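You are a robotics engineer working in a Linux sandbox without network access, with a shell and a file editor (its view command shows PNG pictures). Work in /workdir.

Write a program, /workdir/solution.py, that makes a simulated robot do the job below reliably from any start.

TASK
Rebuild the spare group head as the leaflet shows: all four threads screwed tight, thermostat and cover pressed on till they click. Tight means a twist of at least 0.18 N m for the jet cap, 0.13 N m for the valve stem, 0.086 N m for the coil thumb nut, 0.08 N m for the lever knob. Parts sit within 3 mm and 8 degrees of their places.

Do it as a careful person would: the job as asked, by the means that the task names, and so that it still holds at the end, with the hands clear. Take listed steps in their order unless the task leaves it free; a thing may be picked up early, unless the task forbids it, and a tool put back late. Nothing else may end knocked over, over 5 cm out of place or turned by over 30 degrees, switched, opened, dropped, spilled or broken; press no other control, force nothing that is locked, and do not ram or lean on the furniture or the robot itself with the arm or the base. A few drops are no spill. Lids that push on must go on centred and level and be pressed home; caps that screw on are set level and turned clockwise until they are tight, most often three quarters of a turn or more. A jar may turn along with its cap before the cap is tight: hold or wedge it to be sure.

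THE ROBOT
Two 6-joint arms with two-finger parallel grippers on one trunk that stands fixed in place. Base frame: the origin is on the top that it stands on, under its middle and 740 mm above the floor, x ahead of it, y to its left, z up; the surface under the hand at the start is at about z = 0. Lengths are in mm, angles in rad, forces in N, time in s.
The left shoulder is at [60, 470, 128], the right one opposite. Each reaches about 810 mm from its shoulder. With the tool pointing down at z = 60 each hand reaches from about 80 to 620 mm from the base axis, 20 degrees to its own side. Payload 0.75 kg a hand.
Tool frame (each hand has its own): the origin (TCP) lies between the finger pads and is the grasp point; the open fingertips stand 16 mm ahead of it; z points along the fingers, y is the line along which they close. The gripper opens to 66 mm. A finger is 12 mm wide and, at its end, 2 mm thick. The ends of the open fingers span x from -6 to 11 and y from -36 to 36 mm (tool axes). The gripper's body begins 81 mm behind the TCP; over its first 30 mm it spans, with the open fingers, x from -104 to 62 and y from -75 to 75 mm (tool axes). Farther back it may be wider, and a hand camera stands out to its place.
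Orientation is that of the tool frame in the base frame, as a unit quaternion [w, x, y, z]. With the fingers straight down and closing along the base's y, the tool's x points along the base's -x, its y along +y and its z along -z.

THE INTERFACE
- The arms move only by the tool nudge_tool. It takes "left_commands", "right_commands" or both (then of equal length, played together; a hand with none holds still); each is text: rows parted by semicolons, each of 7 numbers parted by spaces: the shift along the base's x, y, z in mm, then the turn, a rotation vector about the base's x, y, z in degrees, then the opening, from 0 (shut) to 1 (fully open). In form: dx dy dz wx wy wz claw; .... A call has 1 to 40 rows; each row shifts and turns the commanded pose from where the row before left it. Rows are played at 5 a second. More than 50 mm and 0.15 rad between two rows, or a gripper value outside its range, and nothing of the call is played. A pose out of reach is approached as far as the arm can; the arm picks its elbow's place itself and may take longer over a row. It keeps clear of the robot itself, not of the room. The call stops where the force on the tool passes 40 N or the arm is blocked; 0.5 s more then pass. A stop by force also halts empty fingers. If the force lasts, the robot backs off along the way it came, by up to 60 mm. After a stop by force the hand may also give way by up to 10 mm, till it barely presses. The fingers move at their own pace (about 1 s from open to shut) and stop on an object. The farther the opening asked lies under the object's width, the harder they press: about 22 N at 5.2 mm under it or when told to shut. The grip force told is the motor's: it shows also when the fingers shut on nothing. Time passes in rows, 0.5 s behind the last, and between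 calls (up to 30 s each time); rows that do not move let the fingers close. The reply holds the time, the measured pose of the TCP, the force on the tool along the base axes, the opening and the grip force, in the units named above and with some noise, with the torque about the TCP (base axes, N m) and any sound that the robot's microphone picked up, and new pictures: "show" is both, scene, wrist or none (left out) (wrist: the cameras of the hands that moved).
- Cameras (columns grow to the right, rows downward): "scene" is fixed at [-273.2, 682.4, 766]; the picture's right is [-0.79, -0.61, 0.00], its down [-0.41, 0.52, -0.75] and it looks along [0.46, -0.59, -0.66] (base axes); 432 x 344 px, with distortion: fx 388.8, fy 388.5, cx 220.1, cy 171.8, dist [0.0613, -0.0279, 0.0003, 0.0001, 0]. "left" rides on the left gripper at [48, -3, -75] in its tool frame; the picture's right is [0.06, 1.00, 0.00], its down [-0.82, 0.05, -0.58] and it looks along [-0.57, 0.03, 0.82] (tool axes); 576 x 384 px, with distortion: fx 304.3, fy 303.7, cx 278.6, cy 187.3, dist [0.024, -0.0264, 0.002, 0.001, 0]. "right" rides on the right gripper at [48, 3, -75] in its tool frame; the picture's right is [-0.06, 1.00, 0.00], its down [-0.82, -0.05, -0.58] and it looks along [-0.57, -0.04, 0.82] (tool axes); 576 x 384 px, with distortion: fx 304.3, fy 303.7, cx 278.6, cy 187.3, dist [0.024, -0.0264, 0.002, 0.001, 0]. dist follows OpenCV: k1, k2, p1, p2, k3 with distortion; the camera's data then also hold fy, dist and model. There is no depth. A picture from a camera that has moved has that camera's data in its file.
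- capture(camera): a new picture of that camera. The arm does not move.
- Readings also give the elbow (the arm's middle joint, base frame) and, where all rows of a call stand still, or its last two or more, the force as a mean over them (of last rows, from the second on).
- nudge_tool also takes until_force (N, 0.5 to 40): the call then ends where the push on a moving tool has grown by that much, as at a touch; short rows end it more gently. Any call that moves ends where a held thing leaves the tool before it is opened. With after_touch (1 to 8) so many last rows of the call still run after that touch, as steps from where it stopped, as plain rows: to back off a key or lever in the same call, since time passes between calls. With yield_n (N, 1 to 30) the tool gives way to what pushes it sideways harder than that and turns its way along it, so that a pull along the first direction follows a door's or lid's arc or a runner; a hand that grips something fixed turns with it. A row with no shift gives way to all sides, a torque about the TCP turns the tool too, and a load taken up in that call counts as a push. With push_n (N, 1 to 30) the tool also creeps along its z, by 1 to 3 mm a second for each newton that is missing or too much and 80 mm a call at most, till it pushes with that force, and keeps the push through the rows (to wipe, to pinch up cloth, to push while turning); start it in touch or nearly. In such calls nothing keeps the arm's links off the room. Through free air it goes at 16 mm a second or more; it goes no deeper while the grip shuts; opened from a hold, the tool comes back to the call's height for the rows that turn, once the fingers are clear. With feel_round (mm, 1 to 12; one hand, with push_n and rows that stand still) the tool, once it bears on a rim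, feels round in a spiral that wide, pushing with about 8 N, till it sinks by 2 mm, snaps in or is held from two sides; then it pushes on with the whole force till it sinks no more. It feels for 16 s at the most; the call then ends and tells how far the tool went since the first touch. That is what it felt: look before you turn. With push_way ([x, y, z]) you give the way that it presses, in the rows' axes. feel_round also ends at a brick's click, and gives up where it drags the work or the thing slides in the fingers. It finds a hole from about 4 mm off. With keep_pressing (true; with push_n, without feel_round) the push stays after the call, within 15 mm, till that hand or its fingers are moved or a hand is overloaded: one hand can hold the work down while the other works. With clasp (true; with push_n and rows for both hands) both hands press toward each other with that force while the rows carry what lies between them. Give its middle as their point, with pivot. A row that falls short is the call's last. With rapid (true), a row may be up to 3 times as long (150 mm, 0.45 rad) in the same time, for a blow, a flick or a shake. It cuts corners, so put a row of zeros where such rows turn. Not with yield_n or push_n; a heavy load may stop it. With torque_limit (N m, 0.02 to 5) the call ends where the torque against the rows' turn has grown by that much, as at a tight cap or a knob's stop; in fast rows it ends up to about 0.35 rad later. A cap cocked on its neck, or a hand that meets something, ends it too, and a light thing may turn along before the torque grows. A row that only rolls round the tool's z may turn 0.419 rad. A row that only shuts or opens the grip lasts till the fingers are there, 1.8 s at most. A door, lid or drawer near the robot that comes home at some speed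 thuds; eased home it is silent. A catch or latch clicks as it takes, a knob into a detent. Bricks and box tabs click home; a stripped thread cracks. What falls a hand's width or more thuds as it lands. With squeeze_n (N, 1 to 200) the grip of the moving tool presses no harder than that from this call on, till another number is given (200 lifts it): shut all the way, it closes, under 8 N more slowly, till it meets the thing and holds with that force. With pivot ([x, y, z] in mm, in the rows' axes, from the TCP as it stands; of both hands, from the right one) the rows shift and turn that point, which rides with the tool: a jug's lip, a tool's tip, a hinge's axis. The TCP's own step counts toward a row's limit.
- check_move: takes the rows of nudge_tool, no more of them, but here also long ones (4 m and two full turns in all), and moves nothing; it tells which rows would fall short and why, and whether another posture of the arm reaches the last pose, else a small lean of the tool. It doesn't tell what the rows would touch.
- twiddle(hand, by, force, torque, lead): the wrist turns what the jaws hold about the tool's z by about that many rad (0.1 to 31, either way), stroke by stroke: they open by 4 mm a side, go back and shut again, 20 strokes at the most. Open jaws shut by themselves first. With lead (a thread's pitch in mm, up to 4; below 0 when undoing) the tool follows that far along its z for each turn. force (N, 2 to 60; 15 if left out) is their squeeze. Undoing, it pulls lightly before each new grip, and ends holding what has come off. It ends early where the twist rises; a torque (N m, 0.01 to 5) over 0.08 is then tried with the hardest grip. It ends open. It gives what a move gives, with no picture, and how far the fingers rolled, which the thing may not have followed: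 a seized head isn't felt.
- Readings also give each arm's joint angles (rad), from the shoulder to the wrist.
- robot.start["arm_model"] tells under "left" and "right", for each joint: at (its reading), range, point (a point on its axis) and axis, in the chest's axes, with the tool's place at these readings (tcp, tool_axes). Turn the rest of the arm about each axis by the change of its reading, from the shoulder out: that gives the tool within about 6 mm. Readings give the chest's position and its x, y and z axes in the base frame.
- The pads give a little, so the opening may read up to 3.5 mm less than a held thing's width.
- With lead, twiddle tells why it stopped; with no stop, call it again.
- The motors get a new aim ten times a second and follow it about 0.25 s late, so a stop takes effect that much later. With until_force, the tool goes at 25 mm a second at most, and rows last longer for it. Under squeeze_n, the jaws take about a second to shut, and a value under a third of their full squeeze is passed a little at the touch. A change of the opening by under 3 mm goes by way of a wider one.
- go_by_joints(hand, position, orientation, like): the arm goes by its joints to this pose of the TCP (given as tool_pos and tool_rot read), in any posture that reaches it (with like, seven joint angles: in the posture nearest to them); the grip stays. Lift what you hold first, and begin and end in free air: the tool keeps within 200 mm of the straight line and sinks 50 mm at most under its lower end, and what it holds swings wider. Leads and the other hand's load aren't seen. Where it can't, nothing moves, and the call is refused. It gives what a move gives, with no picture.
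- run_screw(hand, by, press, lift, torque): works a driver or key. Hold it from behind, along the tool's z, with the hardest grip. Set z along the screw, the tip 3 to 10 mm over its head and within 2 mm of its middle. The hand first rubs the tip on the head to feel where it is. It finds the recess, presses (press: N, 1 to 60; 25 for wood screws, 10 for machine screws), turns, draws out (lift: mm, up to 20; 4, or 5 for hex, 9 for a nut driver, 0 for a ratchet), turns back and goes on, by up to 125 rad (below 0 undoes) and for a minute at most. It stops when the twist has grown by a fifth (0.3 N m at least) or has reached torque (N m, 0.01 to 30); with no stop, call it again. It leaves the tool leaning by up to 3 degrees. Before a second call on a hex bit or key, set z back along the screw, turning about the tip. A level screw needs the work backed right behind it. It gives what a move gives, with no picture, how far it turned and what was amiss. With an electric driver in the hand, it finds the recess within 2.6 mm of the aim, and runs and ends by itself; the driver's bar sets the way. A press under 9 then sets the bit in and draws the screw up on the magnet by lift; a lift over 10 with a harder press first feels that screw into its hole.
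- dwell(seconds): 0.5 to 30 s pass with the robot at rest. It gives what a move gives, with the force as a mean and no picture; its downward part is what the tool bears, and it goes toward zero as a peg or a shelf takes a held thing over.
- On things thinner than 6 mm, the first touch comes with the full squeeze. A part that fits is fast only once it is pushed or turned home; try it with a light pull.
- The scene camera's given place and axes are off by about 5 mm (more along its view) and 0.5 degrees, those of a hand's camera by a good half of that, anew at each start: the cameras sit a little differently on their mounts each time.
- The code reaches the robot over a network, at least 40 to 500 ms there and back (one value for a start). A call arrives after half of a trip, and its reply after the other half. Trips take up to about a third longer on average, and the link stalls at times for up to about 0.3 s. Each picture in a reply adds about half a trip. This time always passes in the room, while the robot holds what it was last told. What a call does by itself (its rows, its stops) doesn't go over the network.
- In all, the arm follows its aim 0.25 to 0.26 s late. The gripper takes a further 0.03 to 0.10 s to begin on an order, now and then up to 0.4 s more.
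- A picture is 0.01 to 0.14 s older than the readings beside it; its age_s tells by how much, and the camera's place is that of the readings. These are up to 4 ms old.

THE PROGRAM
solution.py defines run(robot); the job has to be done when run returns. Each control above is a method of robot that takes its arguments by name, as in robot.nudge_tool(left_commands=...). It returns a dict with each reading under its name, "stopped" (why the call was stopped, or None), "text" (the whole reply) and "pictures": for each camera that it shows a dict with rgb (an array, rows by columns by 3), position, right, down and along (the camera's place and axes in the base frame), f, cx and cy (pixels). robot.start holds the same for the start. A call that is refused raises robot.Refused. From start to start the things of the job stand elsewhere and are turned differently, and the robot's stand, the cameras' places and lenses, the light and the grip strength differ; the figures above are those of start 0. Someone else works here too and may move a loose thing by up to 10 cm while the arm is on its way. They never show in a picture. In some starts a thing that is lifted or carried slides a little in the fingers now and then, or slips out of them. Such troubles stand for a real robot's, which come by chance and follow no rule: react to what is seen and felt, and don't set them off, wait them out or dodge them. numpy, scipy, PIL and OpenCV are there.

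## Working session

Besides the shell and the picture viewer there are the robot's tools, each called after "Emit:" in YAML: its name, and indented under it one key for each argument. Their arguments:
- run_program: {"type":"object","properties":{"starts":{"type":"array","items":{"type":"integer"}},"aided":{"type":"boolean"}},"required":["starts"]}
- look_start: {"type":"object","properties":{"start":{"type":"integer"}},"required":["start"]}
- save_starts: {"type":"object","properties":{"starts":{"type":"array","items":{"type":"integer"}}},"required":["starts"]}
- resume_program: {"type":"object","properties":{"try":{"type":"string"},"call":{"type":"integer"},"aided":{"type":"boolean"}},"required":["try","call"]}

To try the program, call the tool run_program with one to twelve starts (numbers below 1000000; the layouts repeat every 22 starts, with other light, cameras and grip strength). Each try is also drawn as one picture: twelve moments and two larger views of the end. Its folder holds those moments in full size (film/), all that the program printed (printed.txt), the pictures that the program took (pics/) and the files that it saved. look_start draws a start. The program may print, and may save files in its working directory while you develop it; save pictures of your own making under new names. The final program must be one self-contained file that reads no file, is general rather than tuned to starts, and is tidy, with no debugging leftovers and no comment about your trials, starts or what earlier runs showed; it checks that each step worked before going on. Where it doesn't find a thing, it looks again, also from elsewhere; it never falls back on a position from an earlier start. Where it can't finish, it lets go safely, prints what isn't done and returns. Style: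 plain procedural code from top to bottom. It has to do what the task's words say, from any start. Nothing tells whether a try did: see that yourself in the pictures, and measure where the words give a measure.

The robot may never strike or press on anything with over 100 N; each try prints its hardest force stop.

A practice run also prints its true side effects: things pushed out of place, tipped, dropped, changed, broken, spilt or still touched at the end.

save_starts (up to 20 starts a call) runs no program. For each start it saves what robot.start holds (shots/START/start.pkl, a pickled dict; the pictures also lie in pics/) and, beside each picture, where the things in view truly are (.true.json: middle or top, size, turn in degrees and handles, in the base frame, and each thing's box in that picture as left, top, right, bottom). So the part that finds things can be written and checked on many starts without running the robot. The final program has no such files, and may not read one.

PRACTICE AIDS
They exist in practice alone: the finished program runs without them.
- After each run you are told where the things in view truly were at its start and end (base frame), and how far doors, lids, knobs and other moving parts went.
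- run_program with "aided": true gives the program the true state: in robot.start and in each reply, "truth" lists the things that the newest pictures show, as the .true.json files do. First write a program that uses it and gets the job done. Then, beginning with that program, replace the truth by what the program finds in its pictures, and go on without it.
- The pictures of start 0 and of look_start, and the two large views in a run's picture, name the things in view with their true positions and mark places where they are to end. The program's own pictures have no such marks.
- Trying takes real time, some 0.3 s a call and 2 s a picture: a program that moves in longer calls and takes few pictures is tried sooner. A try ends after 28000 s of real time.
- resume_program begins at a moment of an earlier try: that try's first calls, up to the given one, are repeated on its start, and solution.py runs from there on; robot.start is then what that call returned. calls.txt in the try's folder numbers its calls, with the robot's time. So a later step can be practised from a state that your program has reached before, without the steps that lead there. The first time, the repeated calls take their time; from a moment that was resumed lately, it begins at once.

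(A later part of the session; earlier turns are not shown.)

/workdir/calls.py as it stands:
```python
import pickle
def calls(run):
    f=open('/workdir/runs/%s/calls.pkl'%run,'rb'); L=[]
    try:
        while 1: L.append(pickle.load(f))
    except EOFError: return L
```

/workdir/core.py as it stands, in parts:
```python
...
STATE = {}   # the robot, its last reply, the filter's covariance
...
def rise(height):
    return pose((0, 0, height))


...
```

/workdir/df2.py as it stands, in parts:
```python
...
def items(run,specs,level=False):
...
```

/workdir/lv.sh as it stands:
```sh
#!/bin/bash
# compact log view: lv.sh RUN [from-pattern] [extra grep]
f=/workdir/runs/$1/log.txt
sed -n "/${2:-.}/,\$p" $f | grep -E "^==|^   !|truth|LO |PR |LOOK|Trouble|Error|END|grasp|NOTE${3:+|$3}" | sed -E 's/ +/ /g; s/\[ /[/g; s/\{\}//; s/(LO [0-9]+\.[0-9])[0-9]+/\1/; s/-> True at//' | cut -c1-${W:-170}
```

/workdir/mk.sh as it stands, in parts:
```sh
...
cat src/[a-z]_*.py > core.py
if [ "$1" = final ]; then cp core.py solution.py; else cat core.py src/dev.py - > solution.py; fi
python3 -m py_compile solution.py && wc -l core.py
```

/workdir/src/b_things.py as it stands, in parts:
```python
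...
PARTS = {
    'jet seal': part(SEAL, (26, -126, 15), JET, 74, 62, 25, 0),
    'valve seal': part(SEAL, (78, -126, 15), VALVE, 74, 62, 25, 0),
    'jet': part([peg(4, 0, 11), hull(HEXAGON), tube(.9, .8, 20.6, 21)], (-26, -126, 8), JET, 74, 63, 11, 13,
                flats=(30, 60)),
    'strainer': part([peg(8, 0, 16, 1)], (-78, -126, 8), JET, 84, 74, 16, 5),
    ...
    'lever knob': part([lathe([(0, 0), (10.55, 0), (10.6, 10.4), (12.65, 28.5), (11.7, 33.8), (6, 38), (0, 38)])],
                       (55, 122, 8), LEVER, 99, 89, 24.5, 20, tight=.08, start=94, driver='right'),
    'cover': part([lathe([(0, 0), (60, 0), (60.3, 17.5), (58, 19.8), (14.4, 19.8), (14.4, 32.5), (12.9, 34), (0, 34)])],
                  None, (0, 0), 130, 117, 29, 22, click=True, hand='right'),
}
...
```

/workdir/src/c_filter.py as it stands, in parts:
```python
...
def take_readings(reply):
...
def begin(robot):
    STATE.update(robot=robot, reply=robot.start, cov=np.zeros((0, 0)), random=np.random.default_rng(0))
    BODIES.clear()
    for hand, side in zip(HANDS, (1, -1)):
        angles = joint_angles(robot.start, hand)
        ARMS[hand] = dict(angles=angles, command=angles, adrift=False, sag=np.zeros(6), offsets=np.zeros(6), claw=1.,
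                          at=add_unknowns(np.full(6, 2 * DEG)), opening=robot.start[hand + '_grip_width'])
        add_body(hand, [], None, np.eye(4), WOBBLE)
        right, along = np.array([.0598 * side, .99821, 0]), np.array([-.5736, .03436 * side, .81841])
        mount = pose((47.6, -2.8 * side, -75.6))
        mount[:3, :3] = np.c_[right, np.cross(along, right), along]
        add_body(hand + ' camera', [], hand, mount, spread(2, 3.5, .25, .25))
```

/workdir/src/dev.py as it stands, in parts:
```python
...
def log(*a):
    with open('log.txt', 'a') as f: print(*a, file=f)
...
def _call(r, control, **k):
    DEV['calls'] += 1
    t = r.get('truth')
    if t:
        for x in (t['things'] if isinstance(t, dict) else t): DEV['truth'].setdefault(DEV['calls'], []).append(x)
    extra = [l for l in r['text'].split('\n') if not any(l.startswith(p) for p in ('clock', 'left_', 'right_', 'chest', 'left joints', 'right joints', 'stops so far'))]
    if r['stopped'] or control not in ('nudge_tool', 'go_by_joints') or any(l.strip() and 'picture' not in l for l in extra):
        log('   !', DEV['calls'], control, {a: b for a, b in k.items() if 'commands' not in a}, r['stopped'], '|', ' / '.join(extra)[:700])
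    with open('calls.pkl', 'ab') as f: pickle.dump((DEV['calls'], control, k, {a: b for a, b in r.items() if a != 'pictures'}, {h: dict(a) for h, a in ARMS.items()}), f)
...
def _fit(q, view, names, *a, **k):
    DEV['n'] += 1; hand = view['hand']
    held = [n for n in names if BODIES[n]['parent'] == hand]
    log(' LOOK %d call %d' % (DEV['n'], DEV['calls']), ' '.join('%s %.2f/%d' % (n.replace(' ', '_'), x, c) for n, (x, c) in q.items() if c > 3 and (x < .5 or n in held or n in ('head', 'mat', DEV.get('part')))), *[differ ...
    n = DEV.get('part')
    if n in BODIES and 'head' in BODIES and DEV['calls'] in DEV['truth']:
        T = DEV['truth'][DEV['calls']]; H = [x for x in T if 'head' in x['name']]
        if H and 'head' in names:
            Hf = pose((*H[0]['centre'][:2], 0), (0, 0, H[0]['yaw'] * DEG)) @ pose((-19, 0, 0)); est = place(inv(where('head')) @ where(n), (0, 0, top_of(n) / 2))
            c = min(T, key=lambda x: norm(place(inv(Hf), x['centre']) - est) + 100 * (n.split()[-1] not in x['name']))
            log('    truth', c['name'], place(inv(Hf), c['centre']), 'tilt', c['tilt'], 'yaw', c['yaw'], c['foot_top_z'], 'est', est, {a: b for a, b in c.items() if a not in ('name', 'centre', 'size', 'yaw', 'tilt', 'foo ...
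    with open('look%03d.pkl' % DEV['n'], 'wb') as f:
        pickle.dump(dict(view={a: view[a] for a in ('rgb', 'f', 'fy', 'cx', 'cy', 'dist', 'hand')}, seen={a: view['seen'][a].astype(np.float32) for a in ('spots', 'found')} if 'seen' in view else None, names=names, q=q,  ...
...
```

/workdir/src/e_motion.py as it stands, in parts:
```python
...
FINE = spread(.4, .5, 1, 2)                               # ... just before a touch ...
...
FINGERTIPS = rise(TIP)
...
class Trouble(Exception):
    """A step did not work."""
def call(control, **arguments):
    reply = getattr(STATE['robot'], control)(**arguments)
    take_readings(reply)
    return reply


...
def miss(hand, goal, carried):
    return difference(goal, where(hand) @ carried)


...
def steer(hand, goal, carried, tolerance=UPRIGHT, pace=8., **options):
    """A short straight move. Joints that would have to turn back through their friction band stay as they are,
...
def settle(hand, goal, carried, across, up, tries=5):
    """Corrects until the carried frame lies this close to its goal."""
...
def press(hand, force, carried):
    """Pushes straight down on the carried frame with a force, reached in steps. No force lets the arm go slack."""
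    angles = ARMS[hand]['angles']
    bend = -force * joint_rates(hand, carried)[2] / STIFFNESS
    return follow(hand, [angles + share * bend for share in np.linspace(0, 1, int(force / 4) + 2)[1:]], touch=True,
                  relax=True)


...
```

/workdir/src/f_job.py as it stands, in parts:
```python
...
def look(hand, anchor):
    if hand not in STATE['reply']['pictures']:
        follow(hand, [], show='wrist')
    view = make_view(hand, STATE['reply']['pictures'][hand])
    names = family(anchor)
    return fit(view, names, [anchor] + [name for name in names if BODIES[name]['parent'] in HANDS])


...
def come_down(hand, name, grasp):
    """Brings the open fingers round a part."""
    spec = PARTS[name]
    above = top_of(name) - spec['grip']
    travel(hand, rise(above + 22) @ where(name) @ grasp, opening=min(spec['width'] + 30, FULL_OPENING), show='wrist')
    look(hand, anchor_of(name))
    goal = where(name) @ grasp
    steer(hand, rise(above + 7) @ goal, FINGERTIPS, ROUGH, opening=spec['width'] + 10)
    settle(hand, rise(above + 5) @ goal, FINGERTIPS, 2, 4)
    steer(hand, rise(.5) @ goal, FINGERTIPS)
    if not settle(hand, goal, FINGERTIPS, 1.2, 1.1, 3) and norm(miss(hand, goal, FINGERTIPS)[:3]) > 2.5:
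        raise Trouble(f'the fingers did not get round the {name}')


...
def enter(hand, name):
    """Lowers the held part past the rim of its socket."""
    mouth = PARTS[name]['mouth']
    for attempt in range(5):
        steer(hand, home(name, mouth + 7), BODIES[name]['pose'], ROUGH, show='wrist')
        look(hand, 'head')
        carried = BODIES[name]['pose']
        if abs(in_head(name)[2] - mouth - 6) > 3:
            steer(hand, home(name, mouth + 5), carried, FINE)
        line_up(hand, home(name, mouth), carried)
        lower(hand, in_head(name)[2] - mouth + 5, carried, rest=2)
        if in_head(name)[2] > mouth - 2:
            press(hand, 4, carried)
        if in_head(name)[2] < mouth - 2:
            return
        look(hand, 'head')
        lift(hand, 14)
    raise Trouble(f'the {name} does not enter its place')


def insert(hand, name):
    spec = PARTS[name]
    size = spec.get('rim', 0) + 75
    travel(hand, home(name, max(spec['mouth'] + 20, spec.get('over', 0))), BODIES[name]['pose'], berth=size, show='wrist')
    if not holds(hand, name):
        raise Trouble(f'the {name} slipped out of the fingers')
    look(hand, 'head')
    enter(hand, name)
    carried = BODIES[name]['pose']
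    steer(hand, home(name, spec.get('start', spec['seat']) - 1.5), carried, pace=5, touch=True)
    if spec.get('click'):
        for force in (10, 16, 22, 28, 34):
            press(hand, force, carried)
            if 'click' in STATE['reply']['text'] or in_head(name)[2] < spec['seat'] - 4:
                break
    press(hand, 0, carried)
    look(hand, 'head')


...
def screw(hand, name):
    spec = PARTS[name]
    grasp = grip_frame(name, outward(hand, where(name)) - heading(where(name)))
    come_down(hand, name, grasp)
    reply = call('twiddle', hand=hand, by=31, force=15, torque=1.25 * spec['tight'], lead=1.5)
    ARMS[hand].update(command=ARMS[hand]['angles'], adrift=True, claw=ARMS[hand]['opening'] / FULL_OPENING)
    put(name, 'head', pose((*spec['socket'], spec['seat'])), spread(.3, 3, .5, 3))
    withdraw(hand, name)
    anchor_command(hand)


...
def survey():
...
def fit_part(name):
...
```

Emit:
run_program:
  starts: [0,1,5,6,7]
  aided: true

```text
start 0: the program ran to its end; ended at 154 s after 39 calls; force stops 0; side effects: none; picture: runs/013_start0/film.png
truly, at the start (base frame, mm): spare group head middle [143.0, 5.0, 50.0], turned -90.0 degrees; red seal middle [12.0, 239.0, 17.0], turned -90.0 degrees; red seal middle [12.0, 187.0, 17.0], turned -90.0 degrees; brass jet middle [12.0, 291.0, 19.0], turned -90.0 degrees; mesh strainer middle [12.0, 343.0, 16.0], turned -90.0 degrees; valve plunger middle [68.0, 291.0, 25.0], turned -90.0 degrees; valve spring middle [68.0, 239.0, 15.0], turned -90.0 degrees; heater cartridge middle [124.0, 343.0, 27.0], turned -90.0 degrees; heater cartridge middle [124.0, 291.0, 27.0], turned -90.0 degrees; temperature probe middle [124.0, 239.0, 28.0], turned -90.0 degrees; chrome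 jacket middle [220.0, -245.0, 48.0], turned -90.0 degrees; jet cap middle [68.0, 343.0, 23.0], turned -90.0 degrees; valve stem middle [68.0, 187.0, 38.0], turned -90.0 degrees; safety thermostat middle [124.0, 187.0, 18.0], turned -90.0 degrees; coil thumb nut middle [190.0, 210.0, 14.0], turned -90.0 degrees; group cover middle [62.0, -231.0, 25.0], turned -90.0 degrees
truly, at the end (base frame, mm): spare group head middle [143.0, 5.0, 50.0], turned -90.0 degrees; red seal middle [12.0, 239.0, 17.0], turned -90.0 degrees; red seal middle [12.0, 187.0, 17.0], turned -90.0 degrees; brass jet middle [12.0, 291.0, 19.0], turned -90.0 degrees; mesh strainer middle [12.0, 343.0, 16.0], turned -90.0 degrees; valve plunger middle [68.0, 291.0, 25.0], turned -90.0 degrees; valve spring middle [68.0, 239.0, 15.0], turned -90.0 degrees; heater cartridge middle [124.0, 343.0, 27.0], turned -90.0 degrees; heater cartridge middle [124.0, 291.0, 27.0], turned -90.0 degrees; temperature probe middle [124.0, 239.0, 28.0], turned -90.0 degrees; thick washer middle [190.0, 270.0, 17.0], turned -90.0 degrees; chrome jacket middle [220.0, -245.0, 48.0], turned -90.0 degrees; jet cap middle [143.0, -6.0, 82.0], turned 131.0 degrees; valve stem middle [68.0, 187.0, 38.0], turned -90.0 degrees; safety thermostat middle [124.0, 187.0, 18.0], turned -90.0 degrees; coil thumb nut middle [190.0, 210.0, 14.0], turned -90.0 degrees

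start 1: the program ran to its end; ended at 264 s after 112 calls; force stops 0; side effects: none; picture: runs/013_start1/film.png
truly, at the start (base frame, mm): spare group head middle [147.0, 15.0, 50.0], turned -81.0 degrees; red seal middle [12.0, 239.0, 17.0], turned -90.0 degrees; red seal middle [12.0, 187.0, 17.0], turned -90.0 degrees; mesh strainer middle [12.0, 343.0, 16.0], turned -90.0 degrees; valve plunger middle [68.0, 291.0, 25.0], turned -90.0 degrees; heater cartridge middle [124.0, 343.0, 27.0], turned -90.0 degrees; heater cartridge middle [124.0, 291.0, 27.0], turned -90.0 degrees; temperature probe middle [124.0, 239.0, 28.0], turned -90.0 degrees; thick washer middle [190.0, 270.0, 17.0], turned -90.0 degrees; chrome jacket middle [215.0, -245.0, 48.0], turned -94.0 degrees; jet cap middle [68.0, 343.0, 23.0], turned -90.0 degrees; valve stem middle [68.0, 187.0, 38.0], turned -90.0 degrees; safety thermostat middle [124.0, 187.0, 18.0], turned -90.0 degrees; coil thumb nut middle [190.0, 210.0, 14.0], turned -90.0 degrees; group cover middle [58.0, -220.0, 25.0], turned -94.0 degrees; lever knob middle [260.0, 210.0, 27.0], turned -90.0 degrees
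truly, at the end (base frame, mm): spare group head middle [147.0, 15.0, 50.0], turned -81.0 degrees; red seal middle [12.0, 241.0, 17.0], turned -90.0 degrees; red seal middle [141.0, 59.0, 64.0], turned -81.0 degrees; brass jet middle [12.0, 293.0, 19.0], turned -90.0 degrees; mesh strainer middle [12.0, 345.0, 16.0], turned -90.0 degrees; heater cartridge middle [124.0, 344.0, 27.0], turned -90.0 degrees; heater cartridge middle [124.0, 292.0, 27.0], turned -90.0 degrees; temperature probe middle [124.0, 240.0, 28.0], turned -90.0 degrees; solenoid coil middle [190.0, 334.0, 24.0], turned -90.0 degrees; thick washer middle [190.0, 271.0, 17.0], turned -90.0 degrees; chrome jacket middle [215.0, -245.0, 48.0], turned -94.0 degrees; jet cap middle [68.0, 345.0, 23.0], turned -90.0 degrees; valve stem middle [140.0, 59.0, 97.0], turned -43.0 degrees; safety thermostat middle [124.0, 188.0, 18.0], turned -90.0 degrees; coil thumb nut middle [190.0, 211.0, 14.0], turned -90.0 degrees; group cover middle [58.0, -220.0, 25.0], turned -94.0 degrees

start 5: the program ran to its end; ended at 117 s after 57 calls; force stops 0; side effects: none; picture: runs/013_start5/film.png
truly, at the start (base frame, mm): spare group head middle [167.0, -7.0, 50.0], turned -101.0 degrees; red seal middle [9.0, 246.0, 17.0], turned -91.0 degrees; red seal middle [8.0, 194.0, 17.0], turned -91.0 degrees; brass jet middle [10.0, 298.0, 19.0], turned -91.0 degrees; mesh strainer middle [11.0, 350.0, 16.0], turned -91.0 degrees; valve plunger middle [66.0, 296.0, 25.0], turned -91.0 degrees; valve spring middle [65.0, 244.0, 15.0], turned -91.0 degrees; heater cartridge middle [123.0, 347.0, 27.0], turned -91.0 degrees; heater cartridge middle [122.0, 295.0, 27.0], turned -91.0 degrees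; temperature probe middle [121.0, 243.0, 28.0], turned -91.0 degrees; solenoid coil middle [189.0, 336.0, 24.0], turned -91.0 degrees; thick washer middle [188.0, 273.0, 17.0], turned -91.0 degrees; chrome jacket middle [233.0, -248.0, 48.0], turned -90.0 degrees; jet cap middle [67.0, 348.0, 23.0], turned -91.0 degrees; valve stem middle [64.0, 192.0, 38.0], turned -91.0 degrees; safety thermostat middle [120.0, 191.0, 18.0], turned -91.0 degrees
truly, at the end (base frame, mm): spare group head middle [167.0, -7.0, 50.0], turned -101.0 degrees; red seal middle [9.0, 247.0, 17.0], turned -91.0 degrees; red seal middle [8.0, 195.0, 17.0], turned -91.0 degrees; brass jet middle [10.0, 299.0, 19.0], turned -91.0 degrees; mesh strainer middle [11.0, 351.0, 16.0], turned -91.0 degrees; valve plunger middle [176.0, 36.0, 79.0], turned -101.0 degrees; valve spring middle [176.0, 35.0, 95.0], turned -100.0 degrees; heater cartridge middle [123.0, 348.0, 27.0], turned -91.0 degrees; heater cartridge middle [122.0, 296.0, 27.0], turned -91.0 degrees; temperature probe middle [121.0, 244.0, 28.0], turned -91.0 degrees; solenoid coil middle [189.0, 337.0, 24.0], turned -91.0 degrees; thick washer middle [188.0, 274.0, 17.0], turned -91.0 degrees; chrome jacket middle [233.0, -248.0, 48.0], turned -90.0 degrees; jet cap middle [67.0, 349.0, 23.0], turned -91.0 degrees; valve stem middle [64.0, 193.0, 38.0], turned -91.0 degrees; safety thermostat middle [120.0, 192.0, 18.0], turned -91.0 degrees
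~~~^^^^^^
  File "solution.py", line 1058, in fit_part
    pick(hand, name)
    ~~~~^^^^^^^^^^^^
  File "solution.py", line 1135, in g
    checkpoint(name + ' ' + ' '.join(x for x in a if isinstance(x, str))); return f(*a, **k)
                                                                                  ~^^^^^^^^^
  File "solution.py", line 937, in pick
    come_down(hand, name, grasp)
    ~~~~~~~~~^^^^^^^^^^^^^^^^^^^
  File "solution.py", line 928, in come_down
    raise Trouble(f'the fingers did not get round the {name}')
<run_path>.Trouble: the fingers did not get round the valve stem

start 6: the program ran to its end; ended at 116 s after 49 calls; force stops 1, the hardest at 44 N; side effects: none; picture: runs/013_start6/film.png
truly, at the start (base frame, mm): spare group head middle [137.0, 42.0, 50.0], turned -94.0 degrees; red seal middle [12.0, 239.0, 17.0], turned -90.0 degrees; red seal middle [12.0, 187.0, 17.0], turned -90.0 degrees; brass jet middle [12.0, 291.0, 19.0], turned -90.0 degrees; mesh strainer middle [12.0, 343.0, 16.0], turned -90.0 degrees; valve plunger middle [68.0, 291.0, 25.0], turned -90.0 degrees; valve spring middle [68.0, 239.0, 15.0], turned -90.0 degrees; heater cartridge middle [124.0, 343.0, 27.0], turned -90.0 degrees; heater cartridge middle [124.0, 291.0, 27.0], turned -90.0 degrees; temperature probe middle [124.0, 239.0, 28.0], turned -90.0 degrees; solenoid coil middle [190.0, 333.0, 24.0], turned -90.0 degrees; thick washer middle [190.0, 270.0, 17.0], turned -90.0 degrees; chrome jacket middle [209.0, -246.0, 48.0], turned -90.0 degrees; jet cap middle [68.0, 343.0, 23.0], turned -90.0 degrees; valve stem middle [68.0, 187.0, 38.0], turned -90.0 degrees; safety thermostat middle [124.0, 187.0, 18.0], turned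 -90.0 degrees
truly, at the end (base frame, mm): spare group head middle [137.0, 42.0, 50.0], turned -94.0 degrees; red seal middle [12.0, 239.0, 17.0], turned -90.0 degrees; red seal middle [12.0, 187.0, 17.0], turned -90.0 degrees; brass jet middle [12.0, 291.0, 19.0], turned -90.0 degrees; mesh strainer middle [12.0, 343.0, 16.0], turned -90.0 degrees; valve plunger middle [68.0, 291.0, 25.0], turned -90.0 degrees; valve spring middle [68.0, 239.0, 15.0], turned -90.0 degrees; heater cartridge middle [124.0, 343.0, 27.0], turned -90.0 degrees; heater cartridge middle [124.0, 291.0, 27.0], turned -90.0 degrees; temperature probe middle [102.0, 78.0, 83.0], turned -93.0 degrees; solenoid coil middle [190.0, 333.0, 24.0], turned -90.0 degrees; thick washer middle [190.0, 270.0, 17.0], turned -90.0 degrees; chrome jacket middle [209.0, -246.0, 48.0], turned -90.0 degrees; jet cap middle [68.0, 343.0, 23.0], turned -90.0 degrees; valve stem middle [68.0, 187.0, 38.0], turned -90.0 degrees; safety thermostat middle [100.0, 45.0, 73.0], turned -94.0 degrees

start 7: the program ran to its end; ended at 279 s after 91 calls; force stops 1, the hardest at 43 N; side effects: none; picture: runs/013_start7/film.png
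truly, at the start (base frame, mm): spare group head middle [173.0, 14.0, 50.0], turned -85.0 degrees; red seal middle [12.0, 239.0, 17.0], turned -90.0 degrees; red seal middle [12.0, 187.0, 17.0], turned -90.0 degrees; brass jet middle [12.0, 291.0, 19.0], turned -90.0 degrees; mesh strainer middle [12.0, 343.0, 16.0], turned -90.0 degrees; valve plunger middle [68.0, 291.0, 25.0], turned -90.0 degrees; valve spring middle [68.0, 239.0, 15.0], turned -90.0 degrees; heater cartridge middle [124.0, 343.0, 27.0], turned -90.0 degrees; heater cartridge middle [124.0, 291.0, 27.0], turned -90.0 degrees; temperature probe middle [124.0, 239.0, 28.0], turned -90.0 degrees; solenoid coil middle [190.0, 333.0, 24.0], turned -90.0 degrees; thick washer middle [190.0, 270.0, 17.0], turned -90.0 degrees; chrome jacket middle [215.0, -270.0, 48.0], turned -99.0 degrees; jet cap middle [68.0, 343.0, 23.0], turned -90.0 degrees; valve stem middle [68.0, 187.0, 38.0], turned -90.0 degrees; safety thermostat middle [124.0, 187.0, 18.0], turned -90.0 degrees
truly, at the end (base frame, mm): spare group head middle [173.0, 14.0, 50.0], turned -85.0 degrees; red seal middle [12.0, 239.0, 17.0], turned -90.0 degrees; red seal middle [12.0, 187.0, 17.0], turned -90.0 degrees; brass jet middle [12.0, 291.0, 19.0], turned -90.0 degrees; mesh strainer middle [12.0, 343.0, 16.0], turned -90.0 degrees; valve plunger middle [68.0, 291.0, 25.0], turned -90.0 degrees; valve spring middle [68.0, 239.0, 15.0], turned -90.0 degrees; heater cartridge middle [124.0, 343.0, 27.0], turned -90.0 degrees; heater cartridge middle [124.0, 291.0, 27.0], turned -90.0 degrees; temperature probe middle [124.0, 239.0, 28.0], turned -90.0 degrees; solenoid coil middle [190.0, 333.0, 24.0], turned -90.0 degrees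; thick washer middle [190.0, 270.0, 17.0], turned -90.0 degrees; chrome jacket middle [172.0, 33.0, 90.0], turned -98.0 degrees; jet cap middle [68.0, 343.0, 23.0], turned -90.0 degrees; valve stem middle [68.0, 187.0, 38.0], turned -90.0 degrees; safety thermostat middle [124.0, 187.0, 18.0], turned -90.0 degrees
```

```bash
cd /workdir && W=300 ./lv.sh 013_start0 "== screw"; echo; W=300 ./lv.sh 013_start1 "== insert left valve stem"; echo; sed -n '/== pick left valve stem/,/Traceback/p' runs/013_start5/log.txt | cut -c1-150; echo;  W=400 ./lv.sh 013_start6 "== insert left thermo"
```

```text
== screw left jet cap call 30 t 77
 LOOK 16 call 31 head 0.67/430 jet_cap 0.68/121
 truth jet cap [29. 0. 85.] tilt 0 yaw -90.0 [70.0, 100.0] est [28.59 -0.03 86.54] 
 ! 35 twiddle {'hand': 'left', 'by': 31, 'force': 15, 'torque': 0.22499999999999998, 'lead': 1.5} None | fingers rolled: 15.184 / strokes: 6
 LOOK 17 call 37 head 0.69/602 jet_cap 0.81/114
 truth jet cap [30. 0. 82.] tilt 0 yaw 131.0 [67.0, 97.0] est [29.31 0.13 82.96] 
END calls 38 clock 154.1 cpu 12.182751961

== insert left valve stem call 86 t 163
 LOOK 29 call 87 head 0.63/392 plunger 0.38/38 spring 0.39/13 valve_stem 0.62/260 [-0.59 0.01 17.99] [0.64 0.17]
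 truth valve stem [-25.55 -0.03 156. ] tilt 0 yaw -81.0 [126.0, 186.0] est [-26.56 0.51 155.73] 
 LOOK 30 call 88 head 0.60/371 plunger 0.29/29 valve_stem 0.62/260 [-0.62 0.03 17.94] [0.73 0.14]
 truth valve stem [-24.41 0.8 141. ] tilt 0 yaw -80.0 [111.0, 171.0] est [-24.74 1.33 140.83] 
 93 l LO 7.4 t174  [-1.03 -1.13 97.64] tilt [0.89 0.09] 0+000- w26.3 F[-0.2, -0.1, 0.8]
 95 l PR 0 t178  [0.03 0.47 69.87] tilt [0.4 0.28] 000000 w26.3 F[-0.3, 0.9, -3.4]
 LOOK 31 call 96 head 0.56/285 valve_stem 0.36/260 [-0.61 0.04 17.98] [0.69 0.17]
 truth valve stem [-25.55 -0.03 100. ] tilt 0 yaw -80.0 [70.0, 130.0] est [-25.84 0.44 99.6 ] 
== release left valve stem call 96 t 178
 LOOK 32 call 99 head 0.66/508 valve_seal 0.44/11 valve_stem 0.56/161
 truth valve stem [-25.55 -0.03 100. ] tilt 0 yaw -80.0 [70.0, 130.0] est [-26.25 -0.01 100.31] 
== screw left valve stem call 99 t 183
 LOOK 33 call 100 head 0.70/736 valve_stem 0.71/149
 truth valve stem [-25.55 -0.03 100. ] tilt 0 yaw -80.0 [70.0, 130.0] est [-26.25 0.11 99.89] 
 ! 105 twiddle {'hand': 'left', 'by': 31, 'force': 15, 'torque': 0.1625, 'lead': 1.5} None | fingers rolled: 18.326 / strokes: 7
 LOOK 34 call 107 head 0.75/390 valve_stem 0.79/149
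 truth valve stem [-25.55 -0.03 97. ] tilt 0 yaw -43.0 [67.0, 127.0] est [-25.87 0. 96.15] 
END calls 108 clock 263.5 cpu 24.513021277

== pick left valve stem  call 48  t 105
  grasp turn -15 lean 0 checks 1
  49 l TR t110 z89.5 err  1.55 -0.51  0.59 rot -0.2 -0.2 -0.2 lead +++00+ w55.9 F[0.0, -0.1, 2.0]
 LOOK 21 call 49 mat 0.63/105 valve_stem 0.69/145
  50 l st t112 z74.5 err  0.65 -0.60  0.38 rot  0.1 -0.0 -0.1 lead +++0-+ w36.4 F[0.3, -0.3, 1.9]
  51 l st t114 z11.5 err  0.10 -0.96  1.01 rot  0.1 -0.0 -0.0 lead +++0-+ w36.4 F[-0.1, -0.1, 1.6]
  52 l st t115 z11.0 err -0.13  0.25 -1.40 rot  0.2 -0.0 -0.0 lead ++000+ w36.4 F[-0.5, -0.8, 1.5]
  53 l st t116 z11.0 err -0.17  0.39 -1.58 rot  0.2  0.0 -0.0 lead ++0-0+ w36.4 F[0.8, 0.2, 1.1]
  54 l st t117 z11.0 err -0.16  2.03 -1.58 rot  0.7 -0.0 -0.1 lead ++-0++ w36.4 F[0.3, 0.8, 0.3]
Traceback (most recent call last):

== insert left thermostat call 16 t 56
 LOOK 12 call 17 head 0.60/454 thermostat 0.50/62 [1.46 -0. 25.03] [0.42 -0.02]
 truth safety thermostat [16.8 -40.25 98. ] tilt 0 yaw -94.0 [88.0, 108.0] est [16.1 -40.23 98.67] 
 LOOK 13 call 18 head 0.53/432 thermostat 0.54/61 [1.46 0.01 25.05] [0.43 -0.07]
 truth safety thermostat [17.73 -39.18 85. ] tilt 0 yaw -94.0 [75.0, 95.0] est [16.78 -38.51 85.29] 
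 22 l LO 10.2 t68  [1.23 0.92 63.17] tilt [1.14 -0.04] ++++0+ w14.4 F[0.8, 3.5, 2.2]
 ! 23 nudge_tool  None | heard: snap
 24 l PR 10 t70  [1.38 0.66 62.42] tilt [-0.16 -0.49] 0++00- w14.4 F[-0.8, 3.7, 14.4]
 25 l PR 16 t72  [1.29 1.02 61.85] tilt [-0.15 -0.37] 0++0-+ w14.4 F[-0.4, 0.1, 20.2]
 26 l PR 22 t75  [1.19 0.77 59.2 ] tilt [-0.27 -0.48] 0++-+0 w14.4 F[-1.4, -5.4, 19.9]
 27 l PR 28 t77  [1.39 0.8 58.56] tilt [-0.36 -0.39] 0++-0+ w14.4 F[-0.4, -1.8, 35.4]
 ! 28 nudge_tool  stopped in row 10 (left hand): the force on the tool passed its limit at 44 N (the readings are from after the stop); the commanded pose is now the measured one | heard: pop / stopped in row 10 (left hand): the force on the tool passed its limit at 44 N (the readings are from after the stop); the commanded pose is now the measured one
 28 l PR 34 t80 -> False at [1.21 1.13 58.7 ] tilt [-0.48 -0.51] 0++00+ w14.4 F[0.3, -0.5, 4.1]
 29 l PR 0 t81  [1.88 1.41 60.1 ] tilt [-0.5 -0.66] 0+++-0 w14.4 F[-0.3, 4.2, -0.6]
 LOOK 14 call 30 head 0.51/384 thermostat 0.07/44 [1.44 0. 25.06] [0.51 -0.14]
 truth safety thermostat [18.59 -37.12 74. ] tilt 0 yaw -94.0 [64.0, 84.0] est [17.84 -36.68 70.29] 
== release left thermostat call 30 t 82
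 LOOK 15 call 33 head 0.57/624 thermostat 0.60/85
 truth safety thermostat [18.59 -37.12 73. ] tilt 0 yaw -94.0 [63.0, 83.0] est [17. -37.71 74.91] 
== pick left probe call 33 t 87
 grasp turn 15 lean 0 checks 1
 LOOK 16 call 34 mat 0.63/133 spring 0.38/53 probe 0.79/51
== insert left probe call 38 t 99
 LOOK 17 call 39 head 0.59/500 probe 0.57/55 [1.14 0.03 40.27] [1.68 -0.2 ]
 truth temperature probe [-14.54 -36.43 126. ] tilt 0 yaw -94.0 [107.0, 146.0] est [-16.04 -36.12 125.93] 
 LOOK 18 call 40 head 0.59/499 probe 0.55/55 [1.11 0.02 40.29] [1.77 -0.18]
 truth temperature probe [-14.4 -38.42 111. ] tilt 2 yaw -94.0 [91.0, 131.0] est [-14.87 -37.92 110.62] 
 41 l LO 12.7 t107  [0.27 0.05 79.39] tilt [1.18 0.31] -+++00 w11.3 F[-0.8, -1.3, 1.3]
 43 l PR 0 t110  [0.63 -0.08 62.74] tilt [0.09 0.36] 0+0000 w11.3 F[-1.2, 2.5, 2.8]
 LOOK 19 call 44 head 0.52/486 probe 0.57/37 [1.17 0.02 40.25] [1.74 -0.18]
 truth temperature probe [-14.47 -37.43 83. ] tilt 1 yaw -93.0 [63.0, 102.0] est [-14.92 -37.47 81.63] 
== release left probe call 44 t 111
 LOOK 20 call 47 head 0.62/728 probe 0.88/55
 truth temperature probe [-14.47 -37.43 83. ] tilt 0 yaw -93.0 [63.0, 102.0] est [-15.66 -37.65 82.98] 
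END calls 47 clock 116.0 cpu 14.525500534
```

```bash
cd /workdir && W=330 ./lv.sh 013_start7 "== insert left lever" "TR|st t"
```

```text
== insert left lever knob call 38 t 110
 39 l TR t115 z118.9 err 0.01 -0.85 3.64 rot -0.5 0.0 -0.2 lead +++--+ w23.7 F[0.3, -1.1, 1.8]
 LOOK 17 call 39 head 0.71/83 lever_knob 0.65/133 [8.74 -0.1 34.82] [-20.81 0.14]
 truth chrome jacket [0.89 -0.42 90. ] tilt 0 yaw -98.0 [50.0, 130.0] est [102.65 0.6 142.29] 
 40 l st t118 z105.9 err 1.11 -0.75 1.43 rot -0.3 -0.3 -0.1 lead +++00+ w23.7 F[0.4, -1.4, 1.5]
 LOOK 18 call 40 head 0.73/103 lever_knob 0.63/134 [8.74 -0.06 34.78] [-20.67 0.04]
 truth chrome jacket [0.89 -0.42 90. ] tilt 0 yaw -98.0 [50.0, 130.0] est [102.1 0.77 126.47] 
 47 l LO 8.6 t128  [-0.27 -0.02 95.77] tilt [0.76 -0.1 ] ++000- w23.5 F[-0.7, 4.7, 5.4]
 48 l st t130 z92.4 err -0.11 0.08 3.12 rot 0.5 -0.0 0.2 lead +++0-+ w23.5 F[-1.0, 7.5, 13.6]
 49 l PR 0 t131  [-0.1 0. 95.76] tilt [0.43 -0.17] 0+0000 w23.5 F[0.2, 0.0, 3.1]
 LOOK 19 call 50 head 0.67/60 lever_knob 0.63/128 [8.61 -0.1 34.77] [-20.29 0.11]
 truth chrome jacket [0.89 -0.42 90. ] tilt 0 yaw -98.0 [50.0, 130.0] est [101.54 -0.03 114.69] 
== release left lever knob call 50 t 132
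 52 l st t136 z148.0 err -2.02 1.10 -0.55 rot 0.3 0.0 0.1 lead +--000 w31.5 F[0.4, 1.2, -1.9]
 LOOK 20 call 53 head 0.83/61 lever_knob 0.85/115
 truth chrome jacket [0.89 -0.42 90. ] tilt 0 yaw -98.0 [50.0, 130.0] est [101.15 -0.6 115.64] 
 54 l TR t142 z190.0 err 1.24 -0.86 -0.67 rot 0.2 0.1 0.1 lead --+0+- w60.3 F[1.3, -3.0, 0.0]
== screw right lever knob call 54 t 142
 55 r TR t146 z156.5 err 2.70 -0.08 1.91 rot 0.3 -0.2 0.1 lead +++--+ w54.6 F[0.2, 0.3, 1.4]
 LOOK 21 call 55 head 0.58/333 lever_knob 0.43/95 jacket 0.47/196
 truth chrome jacket [0.89 -0.42 90. ] tilt 0 yaw -98.0 [50.0, 130.0] est [101.19 -0.48 115.66] 
 56 r st t149 z141.6 err 0.53 -1.40 0.29 rot 0.1 0.1 -0.1 lead +++0-+ w34.3 F[0.0, 0.0, 0.9]
 57 r st t151 z117.1 err 0.33 -0.08 0.11 rot 0.2 0.2 -0.1 lead +++00+ w34.3 F[0.3, 0.9, 1.4]
 ! 58 twiddle {'hand': 'right', 'by': 31, 'force': 15, 'torque': 0.1, 'lead': 1.5} None | fingers rolled: 18.326 / strokes: 7
 59 r st t218 z140.7 err 1.28 -0.16 6.06 rot 0.6 -0.4 -0.4 lead 0--++- w38.4 F[-0.3, 0.6, -1.8]
 LOOK 22 call 60 head 0.86/93 lever_knob 0.84/103
 truth chrome jacket [0.89 -0.42 90. ] tilt 0 yaw -98.0 [50.0, 130.0] est [101.45 -0.32 112.42] 
== pick right cover call 61 t 221
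 grasp turn 165 lean 12 checks 1
 62 r TR t230 z64.5 err 0.52 -0.78 -0.77 rot 0.1 -0.4 0.1 lead 0+++0- w59.8 F[0.2, 0.1, 2.3]
 LOOK 23 call 62 cover 0.54/208
 63 r st t232 z49.6 err 0.09 0.67 0.11 rot 0.0 0.2 0.0 lead 0++0-+ w38.8 F[-0.3, -0.4, 1.2]
 64 r st t234 z31.1 err -1.13 -0.09 0.27 rot -0.1 0.2 0.4 lead +++--+ w38.8 F[0.7, -0.1, 1.7]
 66 r st t236 z48.2 err -0.27 -1.59 -2.02 rot -0.6 0.1 0.0 lead ---0++ w28.6 F[0.1, 0.2, -3.9]
== insert right cover call 66 t 236
 67 r TR t242 z149.9 err -1.24 -3.22 -0.55 rot -0.4 -0.1 -0.1 lead -+0+-- w28.6 F[-1.3, -3.3, -1.6]
 LOOK 24 call 67 cover 0.44/193 [5.95 0.04 37.16] [-12.64 -0.2 ]
 truth chrome jacket [0.89 -0.42 90. ] tilt 0 yaw -98.0 [50.0, 130.0] est [2.75 -1.46 166.62] 
 68 r st t244 z136.9 err -0.05 3.13 2.52 rot 0.1 0.1 -0.2 lead -+++-- w28.6 F[0.7, 1.1, 0.6]
 LOOK 25 call 68 cover 0.45/193 [5.93 0.02 37.13] [-12.7 -0.19]
 truth chrome jacket [0.89 -0.42 90. ] tilt 0 yaw -98.0 [50.0, 130.0] est [-3.11 0.27 156.55] 
 69 r st t246 z134.9 err 0.07 1.64 0.80 rot -0.3 0.1 0.2 lead -+++-0 w28.6 F[-0.6, 0.5, 0.0]
 76 r LO 5.8 t256  [-0.62 2.06 129.53] tilt [-0.77 0.39] 0+-0+- w28.6 F[-0.4, -3.2, 1.2]
 77 r PR 4 t257  [1.42 0.99 123.64] tilt [-1.62 0.61] -++-+- w28.6 F[-0.3, 0.2, 0.8]
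 78 r st t259 z115.4 err 0.17 0.09 3.66 rot 0.1 -0.4 0.0 lead 0-++-- w28.6 F[1.7, 3.2, 2.2]
 ! 79 nudge_tool  None | heard: snap
 79 r PR 10 t260  [0.69 -0.02 118.33] tilt [-0.09 -0.59] 0++0+- w28.6 F[1.6, 6.7, 11.3]
 80 r PR 16 t263  [0.56 0.09 118.34] tilt [0.09 -0.65] 0++++0 w28.6 F[3.8, 15.3, 18.1]
 81 r PR 22 t265  [0.61 -0.04 118.34] tilt [0.14 -0.66] 0++++0 w28.6 F[4.9, 16.4, 24.5]
 82 r PR 28 t268  [0.97 -0.22 117.81] tilt [0.18 -0.56] 0++++- w28.6 F[6.5, 21.0, 30.1]
 ! 83 nudge_tool  stopped in row 10 (right hand): the force on the tool passed its limit at 43 N (the readings are from after the stop); the commanded pose is now the measured one | stopped in row 10 (right hand): the force on the tool passed its limit at 43 N (the readings are from after the stop); the commanded pose is now the
 83 r PR 34 t271 -> False at [2.28 -0.89 115.78] tilt [-0.12 -0.28] 0+++00 w28.5 F[1.4, 1.2, 2.7]
 84 r PR 0 t272  [2.27 -0.92 115.78] tilt [-0.12 -0.28] 0+000- w28.5 F[0.5, -0.9, -6.5]
 LOOK 26 call 85 cover 0.13/194 [5.94 0.02 37.08] [-12.73 -0.18]
 truth chrome jacket [-0.01 0.66 90. ] tilt 0 yaw -98.0 [50.0, 130.0] est [2.25 -1.01 132.82] 
== release right cover call 85 t 274
 87 r st t277 z164.0 err 0.85 2.09 2.40 rot 0.1 0.0 -0.0 lead 0+-0+- w35.7 F[0.0, -1.8, -2.8]
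 LOOK 27 call 88 cover 0.65/206
 truth chrome jacket [-0.01 0.66 90. ] tilt 0 yaw -98.0 [50.0, 130.0] est [0.24 -0.01 135.49] 
END calls 88 clock 278.7 cpu 18.395012404
```

```bash
cd /workdir
python3 - <<'E'
from calls import *
for r in ('013_start0','013_start1','013_start7'):
  for c in calls(r):
    if c[1]=='twiddle': print(r,{k:v for k,v in c[3].items() if k!='truth' and not k.startswith('right' if c[2]['hand']=='left' else 'left') and k!='text'}); 
    if c[1]=='twiddle' and r=='013_start0': print(c[3]['text'])
c=calls('013_start6')[22]; print({k:v for k,v in c[3].items() if k!='truth' and not k.startswith('right') and k!='text'})
E
```

```text
013_start0 {'stopped': None, 'clock': 150.5, 'left_tool_pos': [144.7, -7.7, 99.3], 'left_tool_rot': [-0.01, 0.873, -0.488, 0.012], 'left_ft_force': [-0.2, 2.1, -0.6], 'left_mean force': [-0.45, 2.36, -1.07], 'left_torque': [-0.09, -0.04, 0.02], 'left_grip_width': 66.0, 'left_gripper_force': 0.0, 'left_joint angles': [1.408, 0.487, 0.0, 1.307, -0.031, 1.349, -2.747], 'left_elbow': [92.1, 281.4, 364.9], 'chest position': [0.1, -0.1, 127.9], 'chest axes': [[1.0, 0.0, 0.0], [0.0, 1.0, 0.0], [0.0, 0.0, 1.0]], 'fingers rolled': 15.184, 'strokes': 6}
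clock: 150.5
left_tool_pos: [144.7, -7.7, 99.3]
left_tool_rot: [-0.01, 0.873, -0.488, 0.012]
left_ft_force: [-0.2, 2.1, -0.6]
left_mean force: [-0.45, 2.36, -1.07]
left_torque: [-0.09, -0.04, 0.02]
left_grip_width: 66.0
left_gripper_force: 0.0
left_joint angles: [1.408, 0.487, 0.0, 1.307, -0.031, 1.349, -2.747]
left_elbow: [92.1, 281.4, 364.9]
right_tool_pos: [211.7, -276.2, 206.9]
right_tool_rot: [0.037, -0.473, 0.88, -0.008]
right_ft_force: [-0.3, 0.0, 0.2]
right_mean force: [0.06, -0.26, 0.06]
right_torque: [-0.01, -0.02, -0.02]
right_grip_width: 65.9
right_gripper_force: 0.1
right_joint angles: [0.946, -0.41, 0.0, 2.051, -0.049, 1.443, -0.037]
right_elbow: [22.6, -521.1, 427.9]
chest position: [0.1, -0.1, 127.9]
chest axes: [[1.0, 0.0, 0.0], [0.0, 1.0, 0.0], [0.0, 0.0, 1.0]]
fingers rolled: 15.184
strokes: 6
013_start1 {'stopped': None, 'clock': 258.8, 'left_tool_pos': [137.7, 58.1, 86.8], 'left_tool_rot': [0.006, 0.94, -0.341, -0.023], 'left_ft_force': [1.0, 2.3, -1.0], 'left_mean force': [-0.41, 1.45, -1.64], 'left_torque': [-0.07, 0.02, 0.02], 'left_grip_width': 40.9, 'left_gripper_force': 0.2, 'left_joint angles': [1.363, 0.293, 0.0, 1.66, 0.049, 1.203, -2.492], 'left_elbow': [87.0, 327.6, 395.8], 'chest position': [-0.1, -0.1, 128.0], 'chest axes': [[1.0, 0.0, 0.0], [0.0, 1.0, 0.0], [0.0, 0.0, 1.0]], 'fingers rolled': 18.326, 'strokes': 7}
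013_start7 {'stopped': None, 'clock': 215.8, 'right_tool_pos': [184.8, -72.2, 125.7], 'right_tool_rot': [0.016, 0.577, 0.816, -0.024], 'right_ft_force': [1.2, 0.2, -0.4], 'right_mean force': [0.11, 0.47, -0.66], 'right_torque': [0.04, -0.02, -0.05], 'right_grip_width': 38.4, 'right_gripper_force': 0.1, 'right_joint angles': [1.274, 0.272, 0.0, 1.555, -0.014, 1.37, 2.506], 'right_elbow': [102.5, -339.3, 401.1], 'chest position': [-0.1, -0.0, 127.9], 'chest axes': [[1.0, 0.0, 0.0], [0.0, 1.0, 0.0], [0.0, 0.0, 1.0]], 'fingers rolled': 18.326, 'strokes': 7}
{'stopped': None, 'clock': 68.8, 'left_tool_pos': [101.4, 47.7, 94.3], 'left_tool_rot': [-0.016, 0.418, 0.908, -0.005], 'left_ft_force': [1.8, -0.8, 2.3], 'left_torque': [0.11, 0.09, 0.05], 'left_grip_width': 14.4, 'left_gripper_force': 25.3, 'left_joint angles': [1.457, 0.297, 0.0, 1.628, 0.037, 1.227, 0.581], 'left_elbow': [76.8, 326.1, 398.4], "left joints allow a turn about the tool's z of": [3.491, -2.443], 'chest position': [0.1, -0.1, 128.1], 'chest axes': [[1.0, 0.0, 0.0], [0.0, 1.0, 0.0], [0.0, 0.0, 1.0]], 'heard': 'snap'}
```

```bash
cd /workdir && grep -B1 twiddle runs/012_start0/calls.txt runs/013_start*/calls.txt; cat runs/013_start0/printed.txt | head; python3 - <<'E'
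from calls import *
for r in ('012_start0','013_start0','013_start1','013_start7'):
  L=calls(r)
  for p,c in zip(L,L[1:]):
    if c[1]=='twiddle':
        h=c[2]['hand']; print(r,p[3]['clock'],p[3][h+'_joint angles'],p[3][h+'_tool_pos'],'->',c[3]['clock'],c[3][h+'_joint angles'],c[3][h+'_tool_pos'],c[3][h+'_grip_width'], [t for t in c[3].get('truth',[]) if 'cap' in t['name'] or 'stem' in t['name']][:1])
E
```

```text
runs/012_start0/calls.txt-132 234.0 s nudge_tool
runs/012_start0/calls.txt:133 283.0 s twiddle
--
runs/013_start0/calls.txt-35 83.6 s nudge_tool
runs/013_start0/calls.txt:36 150.5 s twiddle
--
runs/013_start1/calls.txt-108 194.2 s nudge_tool
runs/013_start1/calls.txt:109 258.8 s twiddle
--
runs/013_start7/calls.txt-59 150.6 s nudge_tool
runs/013_start7/calls.txt:60 215.8 s twiddle
012_start0 234.0 [1.405, 0.475, 0.0, 1.325, -0.021, 1.328, -0.017] [144.3, -7.6, 99.6] -> 283.0 [1.407, 0.487, 0.0, 1.312, -0.021, 1.346, -2.644] [143.1, -7.6, 98.1] 61.4 [{'name': 'jet cap', 'centre': [143.0, -6.0, 82.0], 'size': [27.0, 27.0, 30.0], 'yaw': -53.0, 'tilt': 0, 'foot_top_z': [67.0, 97.0]}]
013_start0 83.6 [1.41, 0.466, 0.0, 1.337, -0.03, 1.323, -0.005] [142.6, -6.0, 100.0] -> 150.5 [1.408, 0.487, 0.0, 1.307, -0.031, 1.349, -2.747] [144.7, -7.7, 99.3] 66.0 [{'name': 'jet cap', 'centre': [143.0, -6.0, 82.0], 'size': [27.0, 27.0, 30.0], 'yaw': 131.0, 'tilt': 0, 'foot_top_z': [67.0, 97.0]}]
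013_start1 194.2 [1.365, 0.271, 0.0, 1.679, 0.051, 1.183, 0.056] [136.5, 58.9, 91.0] -> 258.8 [1.363, 0.293, 0.0, 1.66, 0.049, 1.203, -2.492] [137.7, 58.1, 86.8] 40.9 [{'name': 'jet cap', 'centre': [68.0, 345.0, 23.0], 'size': [27.0, 27.0, 30.0], 'yaw': -90.0, 'tilt': 0, 'foot_top_z': [8.0, 38.0]}]
013_start7 150.6 [1.276, 0.251, 0.0, 1.557, -0.024, 1.365, -0.03] [185.9, -71.7, 133.9] -> 215.8 [1.274, 0.272, 0.0, 1.555, -0.014, 1.37, 2.506] [184.8, -72.2, 125.7] 38.4 [{'name': 'jet cap', 'centre': [68.0, 343.0, 23.0], 'size': [27.0, 27.0, 30.0], 'yaw': -90.0, 'tilt': 0, 'foot_top_z': [8.0, 38.0]}]
```

```bash
cd /workdir && python3 - <<'E'
p='src/f_job.py'; s=open(p).read()
s=s.replace('''    reply = call('twiddle', hand=hand, by=31, force=15, torque=1.25 * spec['tight'], lead=1.5)
''','''    for _ in range(3):
        reply = call('twiddle', hand=hand, by=10, force=15, torque=1.25 * spec['tight'], lead=1.5)
        if reply['stopped']:
            break
''')
s=s.replace('''    steer(hand, rise(.5) @ goal, FINGERTIPS)
    if not settle(hand, goal, FINGERTIPS, 1.2, 1.1, 3) and norm(miss(hand, goal, FINGERTIPS)[:3]) > 2.5:
        raise Trouble(f'the fingers did not get round the {name}')
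''','''    for attempt in range(4):
        steer(hand, rise(.3) @ goal, FINGERTIPS)
        if miss(hand, goal, FINGERTIPS)[2] < -1.2:
            steer(hand, goal, FINGERTIPS, FINE)
        error = miss(hand, goal, FINGERTIPS)
        if norm(error[:2]) < 1.5 + .3 * attempt and -1.2 - .2 * attempt < error[2] < 2:
            return
        steer(hand, rise(9) @ goal, FINGERTIPS)
    raise Trouble(f'the fingers did not get round the {name}')
''')
a=s.index("    if spec.get('click'):"); b=s.index("    press(hand, 0, carried)")
s=s[:a]+'''    for force in (8, 12, 16, 20, 24):
        if not spec.get('click') or STATE['heard'][-1:] == ['snap']:
            break
        press(hand, force, carried)
'''+s[b:]
s=s.replace("    look(hand, 'head')\n    enter(hand, name)\n","    look(hand, 'head')\n    STATE['heard'] = []\n    enter(hand, name)\n")
open(p,'w').write(s)
p='src/e_motion.py'; s=open(p).read()
s=s.replace("    take_readings(reply)\n    return reply","    take_readings(reply)\n    STATE['heard'] += [sound for sound in ('snap', 'pop') if sound in reply.get('heard', '')]\n    return reply")
open(p,'w').write(s)
p='src/c_filter.py'; s=open(p).read()
s=s.replace("cov=np.zeros((0, 0)), random","heard=[], cov=np.zeros((0, 0)), random")
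open(p,'w').write(s)
p='src/b_things.py'; s=open(p).read()
s=s.replace("tight=.08, start=94","tight=.08, start=96").replace("130, 117, 29","130, 118, 29")
open(p,'w').write(s)
p='src/dev.py'; s=open(p).read()
s=s.replace("' / '.join(extra)[:700])","' / '.join(l for l in extra if not l.startswith('stopped'))[:700], *([r[k['hand'] + '_tool_pos'], r[k['hand'] + '_grip_width'], r['clock']] if control == 'twiddle' else []))")
s=s.replace("            log('    truth'","            if n.split()[-1] in c['name']: log('    truth'")
open(p,'w').write(s)
E
./mk.sh <<'E'
def script(robot):
    k = int(os.getcwd().split('start')[-1]) if 'start' in os.getcwd() else -1
    begin(robot); survey()
    names = list(PARTS)
    todo = {0: names[:1] + names[4:5], 1: names[1:2] + names[7:8] + names[12:15], 2: names[10:11] + names[16:17]}.get(k, names)
    for name in todo: fit_part(name)
E
OPENBLAS_NUM_THREADS=1 python3 fake.py; tail -1 /tmp/fk/log.txt
```

```text
1082 core.py
END calls 393 clock 358.7999999999882 cpu 36.918027854
```

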